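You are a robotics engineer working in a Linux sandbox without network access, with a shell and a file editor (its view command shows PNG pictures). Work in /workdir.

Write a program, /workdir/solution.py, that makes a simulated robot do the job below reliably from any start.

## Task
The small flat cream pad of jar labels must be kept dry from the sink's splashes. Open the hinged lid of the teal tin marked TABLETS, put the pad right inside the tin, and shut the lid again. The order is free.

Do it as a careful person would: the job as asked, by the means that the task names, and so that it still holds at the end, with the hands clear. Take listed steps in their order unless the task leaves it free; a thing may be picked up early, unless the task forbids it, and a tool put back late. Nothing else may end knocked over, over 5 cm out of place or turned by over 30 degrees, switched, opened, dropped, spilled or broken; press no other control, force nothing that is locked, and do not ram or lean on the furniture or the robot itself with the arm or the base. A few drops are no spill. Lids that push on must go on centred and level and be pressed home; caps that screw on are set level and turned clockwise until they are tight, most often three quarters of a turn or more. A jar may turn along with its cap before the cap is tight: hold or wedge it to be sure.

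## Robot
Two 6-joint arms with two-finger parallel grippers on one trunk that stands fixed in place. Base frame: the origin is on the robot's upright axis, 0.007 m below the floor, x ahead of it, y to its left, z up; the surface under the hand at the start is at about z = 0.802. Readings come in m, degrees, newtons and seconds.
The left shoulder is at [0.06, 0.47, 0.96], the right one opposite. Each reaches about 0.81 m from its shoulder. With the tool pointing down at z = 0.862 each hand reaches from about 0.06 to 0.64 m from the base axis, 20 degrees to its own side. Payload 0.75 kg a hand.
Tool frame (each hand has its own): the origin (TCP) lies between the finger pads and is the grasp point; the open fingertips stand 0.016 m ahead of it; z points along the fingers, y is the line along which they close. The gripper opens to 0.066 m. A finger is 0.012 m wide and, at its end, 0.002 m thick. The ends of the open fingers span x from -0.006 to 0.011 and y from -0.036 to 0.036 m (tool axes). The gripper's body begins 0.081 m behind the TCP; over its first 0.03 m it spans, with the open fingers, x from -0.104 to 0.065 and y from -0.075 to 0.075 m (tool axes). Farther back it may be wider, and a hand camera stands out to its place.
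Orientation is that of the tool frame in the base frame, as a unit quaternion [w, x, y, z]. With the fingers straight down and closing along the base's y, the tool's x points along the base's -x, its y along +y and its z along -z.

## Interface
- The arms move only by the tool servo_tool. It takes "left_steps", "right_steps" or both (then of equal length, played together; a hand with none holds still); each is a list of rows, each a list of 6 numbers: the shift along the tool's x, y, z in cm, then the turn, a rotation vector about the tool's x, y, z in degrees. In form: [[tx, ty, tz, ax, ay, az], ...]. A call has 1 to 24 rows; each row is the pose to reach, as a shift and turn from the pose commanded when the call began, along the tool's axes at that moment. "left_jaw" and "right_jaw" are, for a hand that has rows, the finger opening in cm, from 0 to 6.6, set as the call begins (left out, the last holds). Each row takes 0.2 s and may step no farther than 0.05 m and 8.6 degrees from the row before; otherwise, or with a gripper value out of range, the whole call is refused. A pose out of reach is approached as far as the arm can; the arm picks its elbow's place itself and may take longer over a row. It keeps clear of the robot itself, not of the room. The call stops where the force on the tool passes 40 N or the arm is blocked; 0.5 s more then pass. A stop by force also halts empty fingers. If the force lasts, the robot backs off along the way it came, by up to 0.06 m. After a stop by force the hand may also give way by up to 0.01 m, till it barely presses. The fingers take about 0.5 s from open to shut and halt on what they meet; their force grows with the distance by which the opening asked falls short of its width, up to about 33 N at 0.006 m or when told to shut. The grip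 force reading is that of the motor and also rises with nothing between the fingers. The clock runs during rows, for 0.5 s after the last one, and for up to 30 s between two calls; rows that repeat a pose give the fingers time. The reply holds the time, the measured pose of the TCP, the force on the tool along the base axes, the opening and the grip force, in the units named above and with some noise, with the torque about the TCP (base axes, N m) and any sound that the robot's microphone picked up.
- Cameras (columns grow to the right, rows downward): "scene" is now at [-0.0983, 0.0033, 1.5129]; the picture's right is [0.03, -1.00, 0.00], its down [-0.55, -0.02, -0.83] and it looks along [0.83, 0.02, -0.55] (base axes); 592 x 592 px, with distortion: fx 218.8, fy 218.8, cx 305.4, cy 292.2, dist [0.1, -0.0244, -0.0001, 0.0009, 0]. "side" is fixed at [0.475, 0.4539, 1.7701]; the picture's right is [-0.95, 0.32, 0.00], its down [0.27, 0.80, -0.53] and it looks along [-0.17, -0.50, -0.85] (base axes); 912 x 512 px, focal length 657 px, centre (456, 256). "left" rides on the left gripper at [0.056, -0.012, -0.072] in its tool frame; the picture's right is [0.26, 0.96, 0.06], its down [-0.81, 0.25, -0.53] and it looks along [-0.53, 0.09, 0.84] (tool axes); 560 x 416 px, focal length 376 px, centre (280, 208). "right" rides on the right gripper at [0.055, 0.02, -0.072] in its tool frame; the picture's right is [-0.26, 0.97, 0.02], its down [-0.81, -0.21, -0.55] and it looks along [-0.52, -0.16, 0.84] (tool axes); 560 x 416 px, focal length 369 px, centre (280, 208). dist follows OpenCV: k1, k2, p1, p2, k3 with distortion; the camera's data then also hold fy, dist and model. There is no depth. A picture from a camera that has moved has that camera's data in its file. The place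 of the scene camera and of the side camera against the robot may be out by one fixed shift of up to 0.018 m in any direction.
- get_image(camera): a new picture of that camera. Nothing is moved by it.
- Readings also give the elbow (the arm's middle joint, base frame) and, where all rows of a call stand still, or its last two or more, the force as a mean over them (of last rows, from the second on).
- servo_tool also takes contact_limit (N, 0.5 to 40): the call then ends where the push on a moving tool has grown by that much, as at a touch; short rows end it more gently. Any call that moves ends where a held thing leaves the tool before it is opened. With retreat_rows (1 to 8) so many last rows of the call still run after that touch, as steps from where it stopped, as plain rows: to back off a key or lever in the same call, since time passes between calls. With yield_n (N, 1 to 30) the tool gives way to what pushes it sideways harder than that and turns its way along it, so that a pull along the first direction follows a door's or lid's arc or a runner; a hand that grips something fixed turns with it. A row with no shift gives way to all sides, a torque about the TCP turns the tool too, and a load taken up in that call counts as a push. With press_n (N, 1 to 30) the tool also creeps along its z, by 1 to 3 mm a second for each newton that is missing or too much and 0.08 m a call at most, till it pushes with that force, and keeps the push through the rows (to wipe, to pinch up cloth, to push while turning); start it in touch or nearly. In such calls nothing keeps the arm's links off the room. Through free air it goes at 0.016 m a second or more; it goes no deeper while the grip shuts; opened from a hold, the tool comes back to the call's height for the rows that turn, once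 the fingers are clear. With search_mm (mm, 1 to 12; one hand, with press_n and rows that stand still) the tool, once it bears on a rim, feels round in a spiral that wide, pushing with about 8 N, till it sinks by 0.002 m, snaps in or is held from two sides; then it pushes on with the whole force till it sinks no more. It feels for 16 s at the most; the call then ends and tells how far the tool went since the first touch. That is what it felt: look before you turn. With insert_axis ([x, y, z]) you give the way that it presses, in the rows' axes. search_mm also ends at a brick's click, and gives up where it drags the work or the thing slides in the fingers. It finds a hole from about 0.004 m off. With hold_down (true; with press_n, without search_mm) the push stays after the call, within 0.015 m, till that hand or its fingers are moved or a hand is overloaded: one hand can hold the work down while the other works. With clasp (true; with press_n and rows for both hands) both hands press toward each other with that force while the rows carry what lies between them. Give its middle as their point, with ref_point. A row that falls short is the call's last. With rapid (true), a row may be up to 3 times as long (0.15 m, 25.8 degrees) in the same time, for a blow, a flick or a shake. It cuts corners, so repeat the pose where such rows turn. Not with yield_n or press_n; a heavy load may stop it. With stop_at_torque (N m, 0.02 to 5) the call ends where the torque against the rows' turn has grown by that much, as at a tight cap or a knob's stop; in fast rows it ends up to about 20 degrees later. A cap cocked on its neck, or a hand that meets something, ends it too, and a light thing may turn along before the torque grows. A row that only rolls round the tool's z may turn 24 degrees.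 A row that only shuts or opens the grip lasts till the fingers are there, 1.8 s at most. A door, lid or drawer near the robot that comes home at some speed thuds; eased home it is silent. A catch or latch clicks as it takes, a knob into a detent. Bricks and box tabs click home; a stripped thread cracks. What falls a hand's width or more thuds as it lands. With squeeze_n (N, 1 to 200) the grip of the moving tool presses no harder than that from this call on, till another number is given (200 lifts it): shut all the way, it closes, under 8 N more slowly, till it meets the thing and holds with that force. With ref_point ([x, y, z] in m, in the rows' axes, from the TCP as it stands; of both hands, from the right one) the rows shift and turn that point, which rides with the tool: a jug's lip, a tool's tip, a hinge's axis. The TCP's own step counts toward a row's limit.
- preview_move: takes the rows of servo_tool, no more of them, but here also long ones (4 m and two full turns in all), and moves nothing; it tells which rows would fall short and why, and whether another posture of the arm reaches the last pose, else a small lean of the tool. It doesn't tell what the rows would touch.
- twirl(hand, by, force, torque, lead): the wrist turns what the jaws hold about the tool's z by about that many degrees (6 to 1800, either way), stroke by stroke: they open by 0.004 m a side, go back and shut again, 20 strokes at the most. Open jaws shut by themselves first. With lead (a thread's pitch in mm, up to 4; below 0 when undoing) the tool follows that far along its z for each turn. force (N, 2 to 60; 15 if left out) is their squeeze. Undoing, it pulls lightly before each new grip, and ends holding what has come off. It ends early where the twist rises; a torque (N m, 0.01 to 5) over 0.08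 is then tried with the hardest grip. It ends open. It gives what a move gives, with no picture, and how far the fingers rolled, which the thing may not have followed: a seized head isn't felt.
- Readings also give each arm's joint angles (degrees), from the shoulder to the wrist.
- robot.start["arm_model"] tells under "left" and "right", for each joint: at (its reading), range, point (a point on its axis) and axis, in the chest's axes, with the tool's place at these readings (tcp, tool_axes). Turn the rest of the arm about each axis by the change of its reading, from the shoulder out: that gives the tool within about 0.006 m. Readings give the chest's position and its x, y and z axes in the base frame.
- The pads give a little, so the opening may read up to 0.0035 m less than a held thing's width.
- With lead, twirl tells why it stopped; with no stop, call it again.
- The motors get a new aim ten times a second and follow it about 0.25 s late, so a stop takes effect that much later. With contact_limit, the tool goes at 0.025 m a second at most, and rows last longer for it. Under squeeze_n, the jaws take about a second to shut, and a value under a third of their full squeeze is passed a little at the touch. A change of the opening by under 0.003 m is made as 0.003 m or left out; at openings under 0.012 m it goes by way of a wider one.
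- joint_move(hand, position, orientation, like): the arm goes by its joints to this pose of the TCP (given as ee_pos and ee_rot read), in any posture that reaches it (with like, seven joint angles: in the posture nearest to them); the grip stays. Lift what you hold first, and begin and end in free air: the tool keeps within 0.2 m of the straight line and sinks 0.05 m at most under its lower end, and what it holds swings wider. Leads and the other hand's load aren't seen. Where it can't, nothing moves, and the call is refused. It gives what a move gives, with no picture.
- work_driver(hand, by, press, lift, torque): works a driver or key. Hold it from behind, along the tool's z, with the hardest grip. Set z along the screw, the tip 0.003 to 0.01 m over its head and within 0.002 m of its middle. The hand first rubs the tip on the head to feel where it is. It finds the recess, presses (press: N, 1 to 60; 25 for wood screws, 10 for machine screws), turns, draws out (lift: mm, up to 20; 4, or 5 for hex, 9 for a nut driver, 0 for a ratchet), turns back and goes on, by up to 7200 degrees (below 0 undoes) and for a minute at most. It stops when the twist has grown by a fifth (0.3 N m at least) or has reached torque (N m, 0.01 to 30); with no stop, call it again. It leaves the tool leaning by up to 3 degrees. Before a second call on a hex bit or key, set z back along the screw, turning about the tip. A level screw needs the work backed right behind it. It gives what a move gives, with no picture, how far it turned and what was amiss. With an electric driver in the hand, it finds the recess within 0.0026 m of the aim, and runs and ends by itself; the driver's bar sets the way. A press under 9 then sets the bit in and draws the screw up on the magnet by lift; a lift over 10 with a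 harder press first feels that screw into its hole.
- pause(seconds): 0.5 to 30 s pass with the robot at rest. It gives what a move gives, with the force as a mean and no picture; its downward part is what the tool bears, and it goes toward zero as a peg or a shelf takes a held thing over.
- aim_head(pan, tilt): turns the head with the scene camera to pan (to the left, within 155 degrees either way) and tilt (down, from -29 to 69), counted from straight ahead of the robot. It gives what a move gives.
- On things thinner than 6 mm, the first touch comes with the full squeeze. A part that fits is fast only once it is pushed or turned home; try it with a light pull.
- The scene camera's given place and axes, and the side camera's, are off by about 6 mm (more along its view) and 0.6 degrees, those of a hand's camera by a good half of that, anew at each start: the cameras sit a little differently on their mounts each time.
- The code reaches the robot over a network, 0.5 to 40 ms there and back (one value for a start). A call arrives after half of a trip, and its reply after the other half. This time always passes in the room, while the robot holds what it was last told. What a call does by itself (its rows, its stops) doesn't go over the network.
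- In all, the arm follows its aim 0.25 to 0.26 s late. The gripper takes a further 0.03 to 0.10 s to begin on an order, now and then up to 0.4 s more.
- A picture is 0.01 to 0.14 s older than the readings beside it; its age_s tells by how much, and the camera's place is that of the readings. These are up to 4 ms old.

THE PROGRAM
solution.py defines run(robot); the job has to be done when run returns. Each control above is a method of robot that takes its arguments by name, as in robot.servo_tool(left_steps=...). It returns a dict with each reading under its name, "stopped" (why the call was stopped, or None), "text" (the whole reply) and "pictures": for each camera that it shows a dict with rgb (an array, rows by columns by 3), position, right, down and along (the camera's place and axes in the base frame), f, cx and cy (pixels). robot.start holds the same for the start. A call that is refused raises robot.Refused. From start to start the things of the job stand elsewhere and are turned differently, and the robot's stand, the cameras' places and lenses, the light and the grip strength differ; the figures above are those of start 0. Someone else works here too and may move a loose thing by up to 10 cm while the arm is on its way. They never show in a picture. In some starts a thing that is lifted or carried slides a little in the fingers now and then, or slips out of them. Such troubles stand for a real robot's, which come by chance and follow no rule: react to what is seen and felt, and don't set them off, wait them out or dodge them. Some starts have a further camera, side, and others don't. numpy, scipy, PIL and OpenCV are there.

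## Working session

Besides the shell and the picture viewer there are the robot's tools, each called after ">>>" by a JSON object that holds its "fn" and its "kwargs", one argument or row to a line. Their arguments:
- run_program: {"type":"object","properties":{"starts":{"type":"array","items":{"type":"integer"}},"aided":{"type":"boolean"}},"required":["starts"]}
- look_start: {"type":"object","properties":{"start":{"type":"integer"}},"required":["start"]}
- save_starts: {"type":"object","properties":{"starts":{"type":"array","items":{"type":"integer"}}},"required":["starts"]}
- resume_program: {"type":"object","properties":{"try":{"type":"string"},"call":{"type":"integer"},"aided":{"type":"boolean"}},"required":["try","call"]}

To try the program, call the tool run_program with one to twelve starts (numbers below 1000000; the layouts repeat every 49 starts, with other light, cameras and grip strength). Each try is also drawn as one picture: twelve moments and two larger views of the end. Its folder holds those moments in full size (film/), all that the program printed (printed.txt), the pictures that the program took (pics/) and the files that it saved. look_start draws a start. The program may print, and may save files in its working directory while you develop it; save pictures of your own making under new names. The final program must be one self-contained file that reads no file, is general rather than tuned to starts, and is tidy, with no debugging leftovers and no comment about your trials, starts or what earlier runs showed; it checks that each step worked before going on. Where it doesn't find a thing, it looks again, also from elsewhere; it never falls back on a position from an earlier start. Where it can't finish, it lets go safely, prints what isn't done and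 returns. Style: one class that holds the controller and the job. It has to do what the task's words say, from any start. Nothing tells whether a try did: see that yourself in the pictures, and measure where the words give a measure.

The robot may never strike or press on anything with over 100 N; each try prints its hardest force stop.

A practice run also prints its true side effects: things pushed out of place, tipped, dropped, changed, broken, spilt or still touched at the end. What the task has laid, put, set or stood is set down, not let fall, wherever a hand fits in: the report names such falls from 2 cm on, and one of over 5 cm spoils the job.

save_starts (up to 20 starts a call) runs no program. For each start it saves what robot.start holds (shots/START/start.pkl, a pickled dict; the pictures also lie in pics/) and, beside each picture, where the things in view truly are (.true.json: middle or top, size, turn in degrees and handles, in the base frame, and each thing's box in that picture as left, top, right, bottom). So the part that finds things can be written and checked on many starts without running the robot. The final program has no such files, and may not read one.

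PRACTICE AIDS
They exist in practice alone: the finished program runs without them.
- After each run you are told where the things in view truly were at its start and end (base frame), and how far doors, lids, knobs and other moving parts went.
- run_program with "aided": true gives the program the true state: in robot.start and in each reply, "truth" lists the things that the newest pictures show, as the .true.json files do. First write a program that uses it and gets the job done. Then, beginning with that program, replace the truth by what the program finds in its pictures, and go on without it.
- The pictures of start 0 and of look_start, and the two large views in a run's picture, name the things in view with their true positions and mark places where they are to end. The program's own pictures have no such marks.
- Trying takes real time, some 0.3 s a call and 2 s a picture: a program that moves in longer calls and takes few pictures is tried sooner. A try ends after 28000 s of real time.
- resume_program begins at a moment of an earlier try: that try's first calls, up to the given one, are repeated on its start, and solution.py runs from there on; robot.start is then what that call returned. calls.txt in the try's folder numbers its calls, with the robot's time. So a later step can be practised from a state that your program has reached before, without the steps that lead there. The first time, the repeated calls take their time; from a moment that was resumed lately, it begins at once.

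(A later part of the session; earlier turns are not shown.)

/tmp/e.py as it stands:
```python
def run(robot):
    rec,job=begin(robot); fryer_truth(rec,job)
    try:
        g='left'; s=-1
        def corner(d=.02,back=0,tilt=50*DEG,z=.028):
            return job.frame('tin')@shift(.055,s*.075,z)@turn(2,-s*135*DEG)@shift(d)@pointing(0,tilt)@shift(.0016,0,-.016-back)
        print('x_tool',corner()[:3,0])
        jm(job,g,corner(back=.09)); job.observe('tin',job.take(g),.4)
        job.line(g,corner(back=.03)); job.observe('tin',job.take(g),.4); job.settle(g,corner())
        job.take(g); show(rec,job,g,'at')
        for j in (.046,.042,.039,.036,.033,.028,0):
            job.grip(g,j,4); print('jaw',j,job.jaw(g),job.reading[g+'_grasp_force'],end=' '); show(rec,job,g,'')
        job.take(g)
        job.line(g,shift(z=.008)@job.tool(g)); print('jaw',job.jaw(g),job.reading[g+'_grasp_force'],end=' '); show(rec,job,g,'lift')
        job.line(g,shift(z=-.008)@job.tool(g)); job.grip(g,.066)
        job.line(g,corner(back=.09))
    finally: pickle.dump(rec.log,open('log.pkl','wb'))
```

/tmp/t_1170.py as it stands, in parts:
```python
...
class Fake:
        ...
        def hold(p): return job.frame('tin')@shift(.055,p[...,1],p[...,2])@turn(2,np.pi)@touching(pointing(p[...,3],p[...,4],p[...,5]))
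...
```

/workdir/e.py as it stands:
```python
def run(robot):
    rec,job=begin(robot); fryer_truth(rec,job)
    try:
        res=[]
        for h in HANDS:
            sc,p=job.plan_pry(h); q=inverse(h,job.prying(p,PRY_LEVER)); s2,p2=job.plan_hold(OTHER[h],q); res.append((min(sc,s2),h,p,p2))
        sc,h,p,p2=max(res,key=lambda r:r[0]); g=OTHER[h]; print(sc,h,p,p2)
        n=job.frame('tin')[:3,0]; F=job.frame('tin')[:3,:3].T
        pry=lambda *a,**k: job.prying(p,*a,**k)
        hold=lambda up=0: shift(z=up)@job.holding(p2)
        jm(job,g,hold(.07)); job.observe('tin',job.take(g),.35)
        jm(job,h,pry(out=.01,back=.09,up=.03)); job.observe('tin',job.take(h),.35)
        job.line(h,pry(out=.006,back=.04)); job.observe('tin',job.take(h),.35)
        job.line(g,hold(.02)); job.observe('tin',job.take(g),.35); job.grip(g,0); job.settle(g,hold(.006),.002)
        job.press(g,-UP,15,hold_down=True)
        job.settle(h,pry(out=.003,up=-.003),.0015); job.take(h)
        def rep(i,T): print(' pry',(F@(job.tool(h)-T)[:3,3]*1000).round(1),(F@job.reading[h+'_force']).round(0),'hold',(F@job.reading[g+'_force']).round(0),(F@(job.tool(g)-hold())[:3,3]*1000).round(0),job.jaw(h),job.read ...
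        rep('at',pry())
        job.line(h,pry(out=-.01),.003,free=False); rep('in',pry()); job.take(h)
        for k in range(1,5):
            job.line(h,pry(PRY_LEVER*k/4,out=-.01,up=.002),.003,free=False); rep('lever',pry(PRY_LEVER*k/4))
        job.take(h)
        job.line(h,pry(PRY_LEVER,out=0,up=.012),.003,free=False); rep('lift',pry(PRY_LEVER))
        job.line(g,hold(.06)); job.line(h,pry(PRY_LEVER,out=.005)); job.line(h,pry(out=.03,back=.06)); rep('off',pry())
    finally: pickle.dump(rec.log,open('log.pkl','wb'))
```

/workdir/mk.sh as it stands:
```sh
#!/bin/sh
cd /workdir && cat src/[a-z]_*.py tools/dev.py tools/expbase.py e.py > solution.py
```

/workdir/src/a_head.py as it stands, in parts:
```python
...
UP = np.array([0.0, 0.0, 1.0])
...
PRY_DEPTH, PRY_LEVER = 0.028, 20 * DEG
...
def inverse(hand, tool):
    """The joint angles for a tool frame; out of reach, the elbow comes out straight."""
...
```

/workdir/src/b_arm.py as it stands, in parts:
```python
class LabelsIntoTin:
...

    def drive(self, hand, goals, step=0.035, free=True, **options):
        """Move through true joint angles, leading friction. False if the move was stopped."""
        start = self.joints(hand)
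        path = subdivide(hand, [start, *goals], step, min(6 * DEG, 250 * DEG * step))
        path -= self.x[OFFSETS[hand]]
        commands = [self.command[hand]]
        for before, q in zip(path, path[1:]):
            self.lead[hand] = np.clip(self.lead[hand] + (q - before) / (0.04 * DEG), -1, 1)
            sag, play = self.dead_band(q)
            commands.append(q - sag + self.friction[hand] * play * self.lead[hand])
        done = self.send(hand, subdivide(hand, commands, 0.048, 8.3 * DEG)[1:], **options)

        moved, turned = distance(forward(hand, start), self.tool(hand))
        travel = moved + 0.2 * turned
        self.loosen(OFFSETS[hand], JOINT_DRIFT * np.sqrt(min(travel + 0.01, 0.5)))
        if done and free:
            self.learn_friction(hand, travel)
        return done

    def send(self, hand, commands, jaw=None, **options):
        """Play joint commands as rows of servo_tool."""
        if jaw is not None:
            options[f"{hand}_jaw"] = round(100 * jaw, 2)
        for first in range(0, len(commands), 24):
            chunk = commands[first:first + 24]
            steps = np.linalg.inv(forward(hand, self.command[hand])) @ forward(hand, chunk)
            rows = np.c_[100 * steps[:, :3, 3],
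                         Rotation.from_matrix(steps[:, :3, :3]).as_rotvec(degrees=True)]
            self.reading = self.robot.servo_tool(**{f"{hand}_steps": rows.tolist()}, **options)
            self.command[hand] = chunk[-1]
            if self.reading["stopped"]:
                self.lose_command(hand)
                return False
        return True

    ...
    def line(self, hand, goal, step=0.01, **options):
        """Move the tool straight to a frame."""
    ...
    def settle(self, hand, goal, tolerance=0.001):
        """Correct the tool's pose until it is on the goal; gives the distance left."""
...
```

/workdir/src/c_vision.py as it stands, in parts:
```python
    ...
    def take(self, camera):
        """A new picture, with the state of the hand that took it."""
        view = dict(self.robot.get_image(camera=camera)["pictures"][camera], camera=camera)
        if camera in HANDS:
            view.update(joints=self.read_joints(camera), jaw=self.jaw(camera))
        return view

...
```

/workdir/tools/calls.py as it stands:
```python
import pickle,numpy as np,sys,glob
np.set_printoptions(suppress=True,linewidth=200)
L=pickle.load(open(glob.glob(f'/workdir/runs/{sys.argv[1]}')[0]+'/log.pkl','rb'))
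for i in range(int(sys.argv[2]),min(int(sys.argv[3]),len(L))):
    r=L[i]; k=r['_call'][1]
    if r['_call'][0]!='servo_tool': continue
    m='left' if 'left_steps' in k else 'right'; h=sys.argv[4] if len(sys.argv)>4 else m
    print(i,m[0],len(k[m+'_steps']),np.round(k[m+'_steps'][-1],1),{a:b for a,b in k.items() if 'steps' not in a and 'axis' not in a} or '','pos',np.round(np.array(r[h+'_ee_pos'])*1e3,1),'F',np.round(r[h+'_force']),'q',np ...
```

View /workdir/v/a.png

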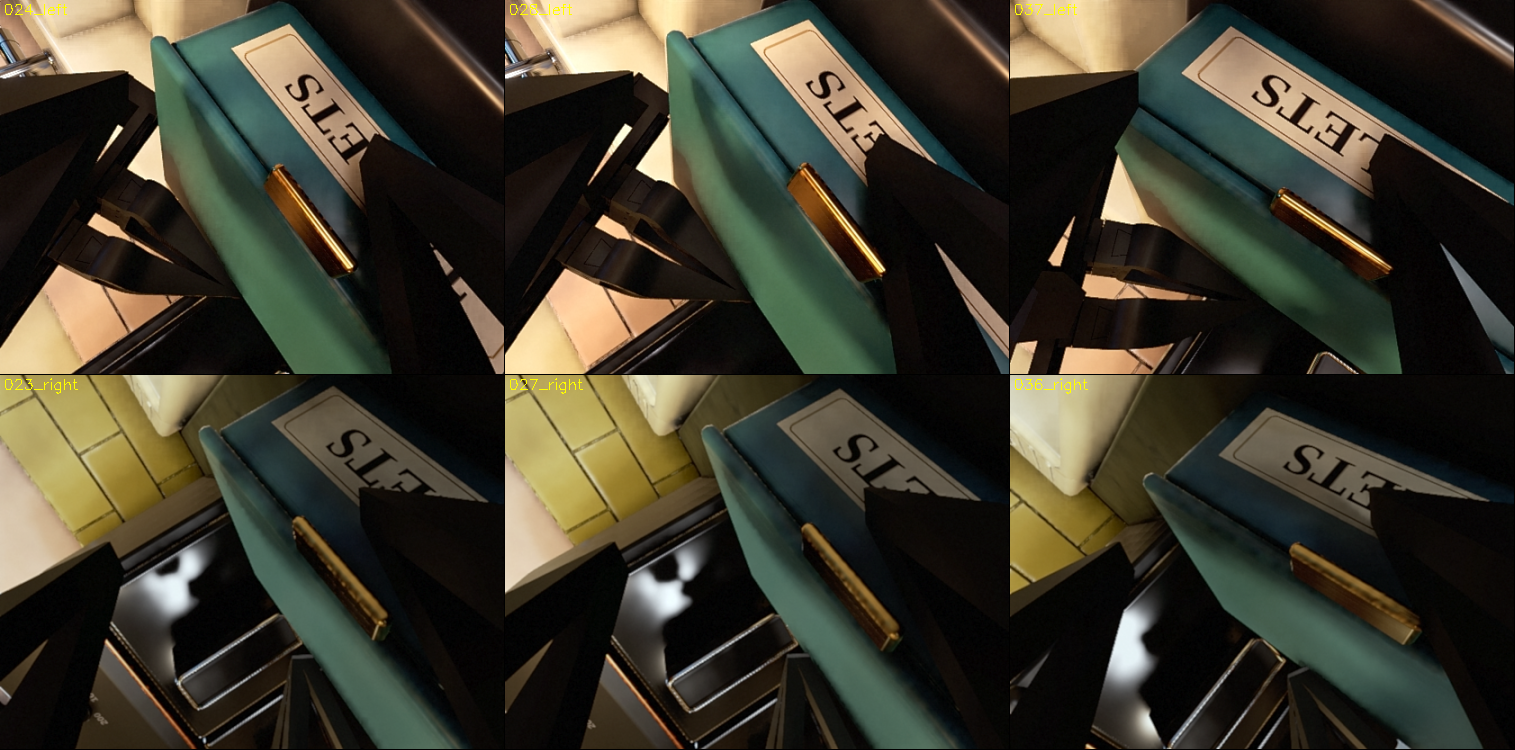

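```bash
cd /workdir && python3 - <<'EOF'
import pickle,glob
for d in ['008_start37','009_start11','010_start37','011_start11','011_start37','012_start2','012_start13','013_start13','013_start2']:
    try: L=pickle.load(open(f'runs/{d}/log.pkl','rb'))
    except Exception as e: print(d,e); continue
    o=[]
    for r in L:
        if not isinstance(r,dict): continue
        t={x['name']:x for x in (r.get('truth') or []) if isinstance(x,dict)}
        if 'tablets tin' in t and 'tablets tin lid' in t:
            v=(t['tablets tin'].get('tilt'),t['tablets tin lid']['now'])
            if not o or o[-1]!=v: o.append(v)
    print(d,o)
print(t)
L=pickle.load(open('runs/012_start13/log.pkl','rb'))
print(set(l for r in L for l in r['text'].split('\n') if not l.startswith(('left','right','chest','head','time','stop'))))
print([x for x in L[-1]['truth'] if 'tin' in x['name']])
EOF
grep -n "def hold" -A3 runs/012_start13/solution.py; python3 tools/calls.py 012_start13 18 32 right
```

```text
008_start37 [(0, -0.0), (2, 0.1), (7, 0.1), (16, 0.1), (28, 0.0), (0, -0.0)]
009_start11 [(0, -0.0), (1, 0.0), (5, 0.0), (0, -0.0)]
010_start37 [(0, -0.0)]
011_start11 [(0, -0.0), (2, 0.0), (3, 0.0), (0, -0.0)]
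011_start37 [(0, -0.0), (1, 0.1), (2, 0.1), (3, 0.1), (4, 0.0), (6, 0.0), (6, 0.1), (14, 0.1), (0, -0.0)]
012_start2 [(0, -0.0), (0, 0.1), (1, 0.1), (2, 0.1), (4, 0.1), (6, 0.1), (7, 0.1), (8, 0.1), (9, 0.1), (12, 0.1), (9, -0.0), (0, -0.0)]
012_start13 [(0, -0.0), (0, 0.2), (0, 0.4), (0, 3.1), (0, 3.8), (0, 4.9), (0, 6.5), (0, 2.5), (0, 2.6)]
013_start13 [(0, -0.0), (2, -0.0), (3, -0.0), (4, -0.0), (5, -0.0), (4, -0.0), (0, 0.0), (0, 0.1), (0, 0.0), (0, 0.1), (1, 0.1), (0, 0.0)]
013_start2 [(0, -0.0), (1, 0.1), (2, 0.1), (3, 0.1), (4, 0.1), (5, 0.1), (6, 0.1), (7, 0.1), (7, 0.0), (4, 0.0), (1, 0.0), (0, -0.0)]
{'tablets tin lid': {'name': 'tablets tin lid', 'centre': [0.374, 0.054, 0.966], 'handles': [[0.394, -0.004, 0.966]], 'moves': 'turns', 'axis': [-0.95, -0.32, 0.0], 'pivot': [0.355, 0.109, 0.963], 'now': -0.0, 'shut_open': [0.0, 100.0]}, 'pad of jar labels': {'name': 'pad of jar labels', 'centre': [0.382, 0.239, 0.915], 'size': [0.08, 0.055, 0.006], 'yaw': -98.0, 'tilt': 0, 'foot_top_z': [0.912, 0.918]}, 'tablets tin': {'name': 'tablets tin', 'centre': [0.374, 0.055, 0.937], 'size': [0.15, 0.11, 0.05], 'yaw': 19.0, 'tilt': 0, 'foot_top_z': [0.912, 0.962]}, 'right fryer dial': {'name': 'right fryer dial', 'centre': [0.557, 0.094, 1.16], 'handles': [[0.554, 0.094, 1.161]], 'moves': 'turns', 'axis': [0.92, 0.07, -0.39], 'pivot': [0.562, 0.094, 1.158], 'now': 0.0, 'shut_open': [0.0, 240.0]}, 'right fryer drawer': {'name': 'right fryer drawer', 'centre': [0.599, 0.097, 0.989], 'handles': [[0.487, 0.088, 1.002]], 'moves': 'slides', 'axis': [-1.0, -0.08, 0.0], 'now': 0.0, 'shut_open': [0.0, 0.2]}, 'left fryer dial': {'name': 'left fryer dial', 'centre': [0.543, 0.268, 1.16], 'handles': [[0.54, 0.268, 1.161]], 'moves': 'turns', 'axis': [0.92, 0.07, -0.39], 'pivot': [0.548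, 0.269, 1.158], 'now': 0.0, 'shut_open': [0.0, 240.0]}, 'left fryer drawer': {'name': 'left fryer drawer', 'centre': [0.585, 0.272, 0.989], 'handles': [[0.474, 0.263, 1.002]], 'moves': 'slides', 'axis': [-1.0, -0.08, 0.0], 'now': 0.0, 'shut_open': [0.0, 0.2]}, 'air fryer': {'name': 'air fryer', 'centre': [0.685, 0.192, 1.065], 'size': [0.37, 0.3, 0.305], 'yaw': -86.0, 'tilt': 0, 'foot_top_z': [0.912, 1.217]}}
{'taken'}
[{'name': 'tablets tin lid', 'centre': [0.415, -0.037, 0.963], 'handles': [[0.423, 0.025, 0.966]], 'moves': 'turns', 'axis': [0.99, -0.12, 0.0], 'pivot': [0.409, -0.094, 0.958], 'now': 2.6, 'shut_open': [0.0, 100.0]}, {'name': 'tablets tin', 'centre': [0.415, -0.037, 0.932], 'size': [0.15, 0.11, 0.05], 'yaw': 173.0, 'tilt': 0, 'foot_top_z': [0.907, 0.957]}]
664:        def hold(p,up=0):
665-            R=pointing(p[...,1],p[...,2],p[...,3]); tip=np.where(R[...,2,0]>0,-.0016,.0084)
666-            c=carry(job.lid_frame(0),np.stack([0*p[...,0]+.006,p[...,0],0*p[...,0]+.0053+up],-1)[...,None,:])[...,0,:]
667-            return shift(*c.T)@R@shift(-tip,0,-.016)
18 r 3 [-0. -0.  0.  0.  0. -0.] {'right_jaw': 0} pos [ 424.2 -107.7 1001.4] F [14. 15.  2.] q [ 45.  34.  52.  -1.  95. 160.] 0.0 17.4  
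19 r 4 [ 0.5 -0.7  4.4  0.1 -3.7 -1.6]  pos [ 422.6 -103.8  978.4] F [6. 4. 8.] q [ 46.  35.  54.  -2.  93. 160.] 0.0 16.8  
20 r 1 [-0.2 -0.1 -2.2 -0.9  2.3 -0.1]  pos [ 421.2 -103.8  978.2] F [ 0. -1. -7.] q [ 46.  35.  54.  -2.  93. 160.] 0.0 17.4  
21 r 1 [ 0.3  0.3 -0.8  0.1  1.6  0.3]  pos [ 421.1 -101.8  981.2] F [-1.  0. -9.] q [ 46.  35.  54.  -2.  93. 159.] 0.0 17.3  
22 r 1 [-0.5  0.1  1.2  0.1 -2.1  0.4]  pos [ 422.3 -103.8  980.7] F [16. 17.  5.] q [ 46.  35.  54.  -2.  93. 159.] 0.0 17.1  
23 l 6 [ 0.8 -0.4  2.2  0.6  0.   0.3]  pos [ 422.3 -104.   980.5] F [17. 18.  6.] q [ 46.  35.  54.  -2.  93. 159.] 0.0 17.0  
24 l 5 [-0. -0.  0. -0. -0. -0.] {'left_jaw': 0} pos [ 422.3 -104.   980.5] F [16. 17.  6.] q [ 46.  35.  54.  -2.  93. 159.] 0.0 17.7  
27 r 3 [ 0.3 -0.3  2.3  0.3 -1.5 -0.4]  pos [ 423.  -104.2  977.7] F [14. 13. 20.] q [ 46.  34.  55.  -2.  92. 160.] 0.0 17.4  
28 r 10 [0 0 0 0 0 0] {'press_n': 20, 'hold_down': True} pos [ 422.9 -104.4  977.4] F [11. 10. 30.] q [ 46.  33.  58.  -2.  88. 160.] 0.0 17.4  
29 l 1 [-0.7  0.2 -2.4 -2.3 -1.   0.6]  pos [ 422.9 -104.1  977.5] F [10. 11. 29.] q [ 46.  33.  58.  -2.  88. 160.] 0.0 17.4  
30 l 1 [-0.   0.  -0.3  0.   0.   0. ]  pos [ 423.  -103.9  977.5] F [10.  9. 30.] q [ 46.  33.  58.  -2.  88. 160.] 0.0 17.5  
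```

```bash
cd /workdir && python3 - <<'EOF'
s=open('e.py').read()
a=s.index("        rep('at',pry())"); b=s.index("        job.take(h)\n        job.line(h,pry(PRY_LEVER,out=0")
s=s[:a]+'''        rep('at',pry())
        for o in (.01,.018,.026): job.line(h,pry(out=-o),.003,free=False); rep('in',pry())
        job.take(h)
        for k in range(1,7):
            job.line(h,pry(PRY_LEVER*k/5,out=-.026,up=.003),.003,free=False); rep('lever',pry(PRY_LEVER*k/5))
'''+s[b:]
s=s.replace("-UP,15,","-UP,25,")
open('e.py','w').write(s)
s=open('src/b_arm.py').read()
print(s[s.index('    def drive'):s.index('    def send')])
EOF
./mk.sh; python3 tools/calls.py 017_start37 17 34 left; python3 - <<'EOF'
import pickle,numpy as np
L=pickle.load(open('/workdir/runs/017_start37/log.pkl','rb'))
for i in (25,27):
  for j in (i,i+1):
    if 'left_steps' in L[j]['_call'][1]: print(np.round(L[j]['_call'][1]['left_steps'],2))
EOF
```

```text
    def drive(self, hand, goals, step=0.035, free=True, **options):
        """Move through true joint angles, leading friction. False if the move was stopped."""
        start = self.joints(hand)
        path = subdivide(hand, [start, *goals], step, min(6 * DEG, 250 * DEG * step))
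        path -= self.x[OFFSETS[hand]]
        commands = [self.command[hand]]
        for before, q in zip(path, path[1:]):
            self.lead[hand] = np.clip(self.lead[hand] + (q - before) / (0.04 * DEG), -1, 1)
            sag, play = self.dead_band(q)
            commands.append(q - sag + self.friction[hand] * play * self.lead[hand])
        done = self.send(hand, subdivide(hand, commands, 0.048, 8.3 * DEG)[1:], **options)

        moved, turned = distance(forward(hand, start), self.tool(hand))
        travel = moved + 0.2 * turned
        self.loosen(OFFSETS[hand], JOINT_DRIFT * np.sqrt(min(travel + 0.01, 0.5)))
        if done and free:
            self.learn_friction(hand, travel)
        return done


17 l 6 [ 1.3  0.1  3.8 -0.4 -0.1 -0.1]  pos [332.  -53.  979.6] F [-4. 16.  0.] q [ 67.  21.  92. -37.  22. 110.] 0.0659 0.0  
18 l 1 [-0.6 -0.6 -1.5  0.8 -0.5 -0.2]  pos [331.5 -49.9 976.1] F [  9. -19.  -2.] q [ 67.  20.  93. -38.  22. 111.] 0.0659 0.0  
19 l 1 [ 0.1 -0.3  0.3  0.1  0.2 -0.2]  pos [329.8 -51.1 976.9] F [ 0.  5. -7.] q [ 67.  20.  92. -36.  22. 110.] 0.0659 0.0  
20 l 1 [ 0.3  0.8  0.8 -1.1 -0.1  0.4]  pos [330.5 -51.2 978.2] F [-3. 13. -2.] q [ 67.  20.  92. -37.  22. 110.] 0.0659 0.0  
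23 l 5 [-1.3  0.2  0.8 -0.6 -0.  -0.1]  pos [336.2 -55.2 980.5] F [-12.  18.  -2.] q [ 66.  21.  90. -33.  22. 106.] 0.0659 0.0  
26 l 8 [ 0.1 -0.3  0.1 -4.4  0.2  2.4]  pos [335.8 -56.6 978. ] F [-11.  17.  -4.] q [ 67.  23.  86. -29.  29. 100.] 0.0659 0.1  
28 l 8 [ 0.2 -0.1  0.2 -4.4  0.2  2.4]  pos [336.3 -58.2 975.2] F [-12.  20.  -5.] q [ 67.  25.  81. -25.  36.  95.] 0.0659 0.1  
30 l 8 [ 0.5 -0.2  0.1 -4.2  0.3  2.6]  pos [336.  -60.8 972.7] F [-11.  22.  -7.] q [ 68.  28.  75. -24.  44.  91.] 0.0659 0.0  
32 l 7 [ 0.2 -0.1  0.2 -4.3  0.1  2.4]  pos [335.7 -63.4 971. ] F [-11.  24.  -7.] q [ 68.  31.  69. -23.  52.  88.] 0.0659 0.0  
[[ 0.72 -0.27 -0.07 -0.73  0.44 -0.25]
 [ 0.62 -0.28 -0.04 -1.25  0.35  0.13]
 [ 0.53 -0.28 -0.01 -1.76  0.28  0.5 ]
 [ 0.44 -0.28  0.01 -2.28  0.23  0.88]
 [ 0.35 -0.27  0.03 -2.8   0.2   1.26]
 [ 0.28 -0.27  0.05 -3.32  0.19  1.65]
 [ 0.21 -0.27  0.06 -3.85  0.2   2.03]
 [ 0.14 -0.26  0.08 -4.37  0.23  2.42]]
[[ 0.76 -0.01  0.06 -0.63  0.33 -0.64]
 [ 0.66 -0.03  0.09 -1.16  0.25 -0.21]
 [ 0.57 -0.05  0.11 -1.69  0.2   0.23]
 [ 0.49 -0.07  0.14 -2.22  0.16  0.66]
 [ 0.4  -0.08  0.16 -2.76  0.14  1.1 ]
 [ 0.33 -0.1   0.18 -3.29  0.14  1.53]
 [ 0.25 -0.11  0.19 -3.82  0.15  1.97]
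 [ 0.19 -0.13  0.2  -4.35  0.18  2.42]]
```

```bash
cd /workdir && python3 - <<'EOF'
s=open('e.py').read()
a=s.index("        rep('at',pry())"); b=s.index("        job.take(h)\n        job.line(h,pry(PRY_LEVER,out=0")
s=s[:a]+'''        rep('at',pry())
        job.drive(h,inverse(h,np.array([pry(out=-.018,up=-.003)]+[pry(PRY_LEVER*k/5,out=-.018,up=.003) for k in range(7)])),.004,free=False); rep('lever',pry(PRY_LEVER*1.2))
'''+s[b:]
s=s.replace("-UP,25,","-UP,22,").replace("job.settle(g,hold(.006),.002)","job.line(g,hold(.008))")
open('e.py','w').write(s)
EOF
./mk.sh
```

```text
(no output)
```

>>> {"fn": "run_program", "kwargs": {
  "starts": [37,24,43],
  "aided": true
}}

```text
start 37: the program ran to its end; ended at 41 s after 28 calls; force stops 0; side effects: tablet tin lid is still touched; picture: runs/018_start37/film.png
truly, at the start (base frame, m): tablets tin lid middle [0.393, -0.035, 0.97], turned to -0.0 degrees (shut 0.0, open 100.0); pad of jar labels middle [0.374, 0.172, 0.92], turned 18.0 degrees; tablets tin middle [0.394, -0.035, 0.942], turned -88.0 degrees; left fryer dial middle [0.573, 0.226, 1.164], turned to 0.0 degrees (shut 0.0, open 240.0); left fryer drawer middle [0.615, 0.227, 0.994], slid to 0.0 (shut 0.0, open 0.2); washing-up bowl middle [0.515, -0.716, 0.881], turned -87.0 degrees
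truly, at the end (base frame, m): tablets tin lid middle [0.391, -0.047, 0.972], turned to -0.0 degrees (shut 0.0, open 100.0); pad of jar labels middle [0.374, 0.172, 0.92], turned 18.0 degrees; tablets tin middle [0.393, -0.046, 0.943], turned -82.0 degrees; dishwasher tablet middle [0.424, -0.091, 0.931], turned 8.0 degrees; right fryer drawer middle [0.621, 0.052, 0.994], slid to 0.0 (shut 0.0, open 0.2); right fryer dial middle [0.579, 0.051, 1.164], turned to 0.0 degrees (shut 0.0, open 240.0); left fryer drawer middle [0.615, 0.227, 0.994], slid to 0.0 (shut 0.0, open 0.2); left fryer dial middle [0.573, 0.226, 1.164], turned to 0.0 degrees (shut 0.0, open 240.0); air fryer middle [0.711, 0.143, 1.069], turned -88.0 degrees
truly, parts that move: tablets tin lid turns from 0 (shut) to 100 (open) degrees: -0 at the start, -0 to 0.1 on the way, -0 at the end; left fryer dial turns from 0 (shut) to 240 (open) degrees: 0 at the start, 0 to 0 on the way, 0 at the end; left fryer drawer slides from 0 (shut) to 200 (open) mm: 0 at the start, 0 to 0 on the way, 0 at the end; right fryer dial turns from 0 (shut) to 240 (open) degrees: 0 at the start, 0 to 0 on the way, 0 at the end; right fryer drawer slides from 0 (shut) to 200 (open) mm: 0 at the start, 0 to 0 on the way, 0 at the end
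0 fingers/left 0.79 mount [-1.4  1.  -2.2]
0 fingers/right 0.99 mount [-2.4  2.3  7.7]
truth [ 0.394 -0.035] [-178.   -0.] 0.917
0.00382232411856891 left [-1.     -0.3902  0.7854  0.4975] [ 0.     -1.8023  0.9814  1.4493]
q [36. 29. 73. 53. 44. 12.]
6 tin/right 0.90 at 0.394 -0.035 -178 z0 0.917 lid -0.0 rel [-2.3  7.2 -0.1] dq [ 0.1  0.2  0.3 -0.5  0.5 -0.9]
q [-65.  16.  85.  23.  31. -93.]
8 tin/left 0.93 at 0.394 -0.035 -178 z0 0.917 lid 0.2 rel [-0.6  4.2 -1.9] dq [-0.1  0.3 -0.2  0.3 -0.5 -0.2]
10 tin/left 0.99 at 0.394 -0.035 -178 z0 0.917 lid 0.2 rel [-2.2  1.3 -0.1] dq [-0.3  0.2  0.   1.  -0.9 -1. ]
12 tin/right 1.00 at 0.394 -0.035 -178 z0 0.917 lid 0.2 rel [-1.6 -0.5  0.5] dq [ 0.2  0.1  0.3 -1.1  0.5 -0.2]
 pry [ 2.4  1.1 -2.7] [  4. -18.   0.] hold [ 0.  4. 26.] [-3. -3. -2.] 0.0659 0.1 [] at [0.395, -0.035, 0.942] -87.0 1 lid -0.0
 pry [-11.5   6.6  11.9] [ 10. -26.  -6.] hold [ 3.  9. 30.] [-11.   0.   2.] 0.0662 0.5 [] lever [0.4, -0.039, 0.953] -85.0 8 lid -0.0
 pry [-1.3 -0.4 14.1] [-9. 25.  3.] hold [ 1.  5. 30.] [-8. -2. -2.] 0.0659 0.0 [] lift [0.397, -0.04, 0.949] -82.0 8 lid -0.0
 pry [ 30.7 -43.8  39.5] [-5. 17. -0.] hold [ -0.   1. -10.] [1. 2. 4.] 0.0659 0.0 [] off [0.393, -0.046, 0.943] -82.0 2 lid -0.0

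start 24: the program ran to its end; ended at 47 s after 29 calls; force stops 0; side effects: none; picture: runs/018_start24/film.png
truly, at the start (base frame, m): tablets tin lid middle [0.429, 0.061, 0.957], turned to -0.0 degrees (shut 0.0, open 100.0); pad of jar labels middle [0.323, 0.265, 0.907], turned 10.0 degrees; tablets tin middle [0.43, 0.061, 0.929], turned -117.0 degrees; left fryer dial middle [0.569, 0.322, 1.151], turned to 0.0 degrees (shut 0.0, open 240.0); right fryer dial middle [0.579, 0.148, 1.151], turned to 0.0 degrees (shut 0.0, open 240.0); left fryer drawer middle [0.611, 0.325, 0.98], slid to 0.0 (shut 0.0, open 0.2); right fryer drawer middle [0.621, 0.15, 0.98], slid to 0.0 (shut 0.0, open 0.2); washing-up bowl middle [0.549, -0.613, 0.868], turned -87.0 degrees
truly, at the end (base frame, m): tablets tin lid middle [0.425, 0.052, 0.957], turned to -0.0 degrees (shut 0.0, open 100.0); pad of jar labels middle [0.323, 0.265, 0.907], turned 10.0 degrees; tablets tin middle [0.426, 0.052, 0.929], turned -110.0 degrees; dishwasher tablet middle [0.431, -0.002, 0.915], turned -20.0 degrees; right fryer drawer middle [0.621, 0.15, 0.98], slid to 0.0 (shut 0.0, open 0.2); right fryer dial middle [0.579, 0.148, 1.151], turned to 0.0 degrees (shut 0.0, open 240.0); left fryer drawer middle [0.611, 0.325, 0.98], slid to 0.0 (shut 0.0, open 0.2); left fryer dial middle [0.569, 0.322, 1.151], turned to 0.0 degrees (shut 0.0, open 240.0); air fryer middle [0.709, 0.243, 1.056], turned -87.0 degrees
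truly, parts that move: tablets tin lid turns from 0 (shut) to 100 (open) degrees: -0 at the start, -0 to 0.3 on the way, -0 at the end; left fryer dial turns from 0 (shut) to 240 (open) degrees: 0 at the start, 0 to 0 on the way, 0 at the end; right fryer dial turns from 0 (shut) to 240 (open) degrees: 0 at the start, 0 to 0 on the way, 0 at the end; left fryer drawer slides from 0 (shut) to 200 (open) mm: 0 at the start, 0 to 0 on the way, 0 at the end; right fryer drawer slides from 0 (shut) to 200 (open) mm: 0 at the start, 0 to 0 on the way, 0 at the end
0 fingers/left 0.71 mount [-2.   1.  -1.3]
0 fingers/right 1.00 mount [ -1.9  -1.6 -10.1]
truth [0.43  0.061] [-207.   -0.] 0.904
0.00887040098629227 left [-0.613  -0.2647  0.4363  0.4808] [ 0.     -1.4258  0.992  -0.9705]
q [  44.   39.   59.   41.   35. -107.]
7 tin/right 0.94 at 0.430 0.061 -207 z0 0.904 lid -0.2 rel [ 4.7 -0.6 -0.3] dq [-0.1  0.   0.1  0.6 -0.   1.8]
q [-22.  15. 101. -79.  59.  31.]
9 tin/left 0.85 at 0.430 0.061 -207 z0 0.904 lid 0.2 rel [7.5 6.6 2.6] dq [ 0.9 -0.1 -0.  -1.9  0.2 -0.6]
11 tin/left 0.99 at 0.430 0.061 -207 z0 0.904 lid 0.3 rel [-0.6  0.4 -0.2] dq [ 0.8 -0.2  0.1 -1.9  0.1 -0.3]
13 tin/right 0.76 at 0.430 0.061 -207 z0 0.904 lid 0.2 rel [ 2.4 -0.5  2.5] dq [-0.2 -0.2  0.1  0.7  0.7  2.3]
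 pry [ 2.9  0.6 -2.3] [13. -4.  2.] hold [-2. -1. 23.] [-1. -7. -1.] 0.066 0.0 [] at [0.43, 0.061, 0.929] -117.0 0 lid -0.0
 pry [-10.9   3.3  -4.7] [ 11.  -2. -12.] hold [-3.  1. 23.] [-10.  -7.  -2.] 0.066 0.0 [] lever [0.436, 0.053, 0.929] -112.0 1 lid 0.3
 pry [-1.5 -4.5  4. ] [-22.   4.  -7.] hold [-2.  4. 25.] [-9. -7. -2.] 0.066 0.1 [] lift [0.436, 0.053, 0.929] -112.0 0 lid 0.1
 pry [ 29.  -54.3  23.2] [-15.   2.  -3.] hold [ 1.  2. -8.] [0. 2. 6.] 0.066 0.1 [] off [0.426, 0.052, 0.929] -110.0 0 lid -0.0

start 43: the program ran to its end; ended at 49 s after 31 calls; force stops 0; side effects: tablet tin lid is still touched; picture: runs/018_start43/film.png
truly, at the start (base frame, m): tablets tin lid middle [0.413, -0.042, 0.954], turned to 0.0 degrees (shut 0.0, open 100.0); pad of jar labels middle [0.422, 0.123, 0.904], turned -107.0 degrees; tablets tin middle [0.414, -0.042, 0.926], turned -47.0 degrees; right fryer dial middle [0.618, -0.009, 1.148], turned to 0.0 degrees (shut 0.0, open 240.0); right fryer drawer middle [0.66, -0.015, 0.977], slid to 0.0 (shut 0.0, open 0.2)
truly, at the end (base frame, m): tablets tin lid middle [0.424, -0.032, 0.954], turned to 0.0 degrees (shut 0.0, open 100.0); pad of jar labels middle [0.422, 0.123, 0.904], turned -107.0 degrees; tablets tin middle [0.425, -0.031, 0.926], turned -48.0 degrees; dishwasher tablet middle [0.443, -0.015, 0.912], turned 47.0 degrees; right fryer drawer middle [0.66, -0.015, 0.977], slid to 0.0 (shut 0.0, open 0.2); right fryer dial middle [0.618, -0.009, 1.148], turned to 0.0 degrees (shut 0.0, open 240.0); left fryer drawer middle [0.681, 0.159, 0.977], slid to 0.0 (shut 0.0, open 0.2); left fryer dial middle [0.639, 0.164, 1.148], turned to 0.0 degrees (shut 0.0, open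 240.0); air fryer middle [0.763, 0.061, 1.053], turned -97.0 degrees
truly, parts that move: tablets tin lid turns from 0 (shut) to 100 (open) degrees: 0 at the start, 0 to 0 on the way, 0 at the end; right fryer dial turns from 0 (shut) to 240 (open) degrees: 0 at the start, 0 to 0 on the way, 0 at the end; right fryer drawer slides from 0 (shut) to 200 (open) mm: 0 at the start, 0 to 0 on the way, 0 at the end; left fryer dial turns from 0 (shut) to 240 (open) degrees: 0 at the start, 0 to 0 on the way, 0 at the end; left fryer drawer slides from 0 (shut) to 200 (open) mm: 0 at the start, 0 to 0 on the way, 0 at the end
0 fingers/left 0.76 mount [  4.1  -4.3 -12.2]
0 fingers/right 0.71 mount [-0.5 -1.1  2.6]
truth [ 0.414 -0.042] [-137.    0.] 0.901
0.00887233249585529 right [-0.5817 -0.3334  0.4363  0.4809] [-0.0009  1.0881  1.     -3.1402]
q [ -42.   33.   71.  -52.   35. -114.]
7 tin/left 0.70 at 0.414 -0.043 -137 z0 0.901 lid -0.7 rel [-1.6  5.8 12.1] dq [ 1.1 -1.3  0.4  0.5  1.1 -0.3]
q [ 81.  40.  64. -67.  92.  29.]
9 tin/right 0.95 at 0.414 -0.042 -137 z0 0.901 lid -1.0 rel [-32.9 -10.  -16.3] dq [-1.9  0.1  0.8  3.6  1.8 -2. ]
11 tin/right 0.93 at 0.414 -0.042 -137 z0 0.901 lid -0.9 rel [-0.2  2.  -1.5] dq [-2.1  0.   0.7  3.6  1.9 -2. ]
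13 tin/left 0.76 at 0.414 -0.042 -137 z0 0.901 lid -1.2 rel [ 4.1  1.2 -1.3] dq [ 1.  -1.2  0.9  0.1  0.5  0.6]
 pry [ 3.1 -0.6 -2.4] [ 7.  5. -4.] hold [-0.  1. 26.] [ 1. 11.  5.] 0.0659 0.1 [] at [0.414, -0.042, 0.926] -47.0 0 lid -0.0
 pry [-14.7  -5.9 -12.1] [-15. -12. -11.] hold [ 1. -2. 27.] [ 1. 12.  5.] 0.0659 0.1 [] lever [0.425, -0.03, 0.926] -49.0 0 lid 0.0
 pry [-0.4 -0.5  8.1] [-17.  -8.  -4.] hold [-1. -1. 26.] [ 1. 12.  5.] 0.0659 0.0 [] lift [0.424, -0.031, 0.926] -48.0 0 lid -0.0
 pry [ 29.  -53.9  23.4] [13. 11. -1.] hold [ 1. -0. -6.] [-2. -4.  8.] 0.0659 0.2 [] off [0.425, -0.031, 0.926] -48.0 0 lid 0.0
```

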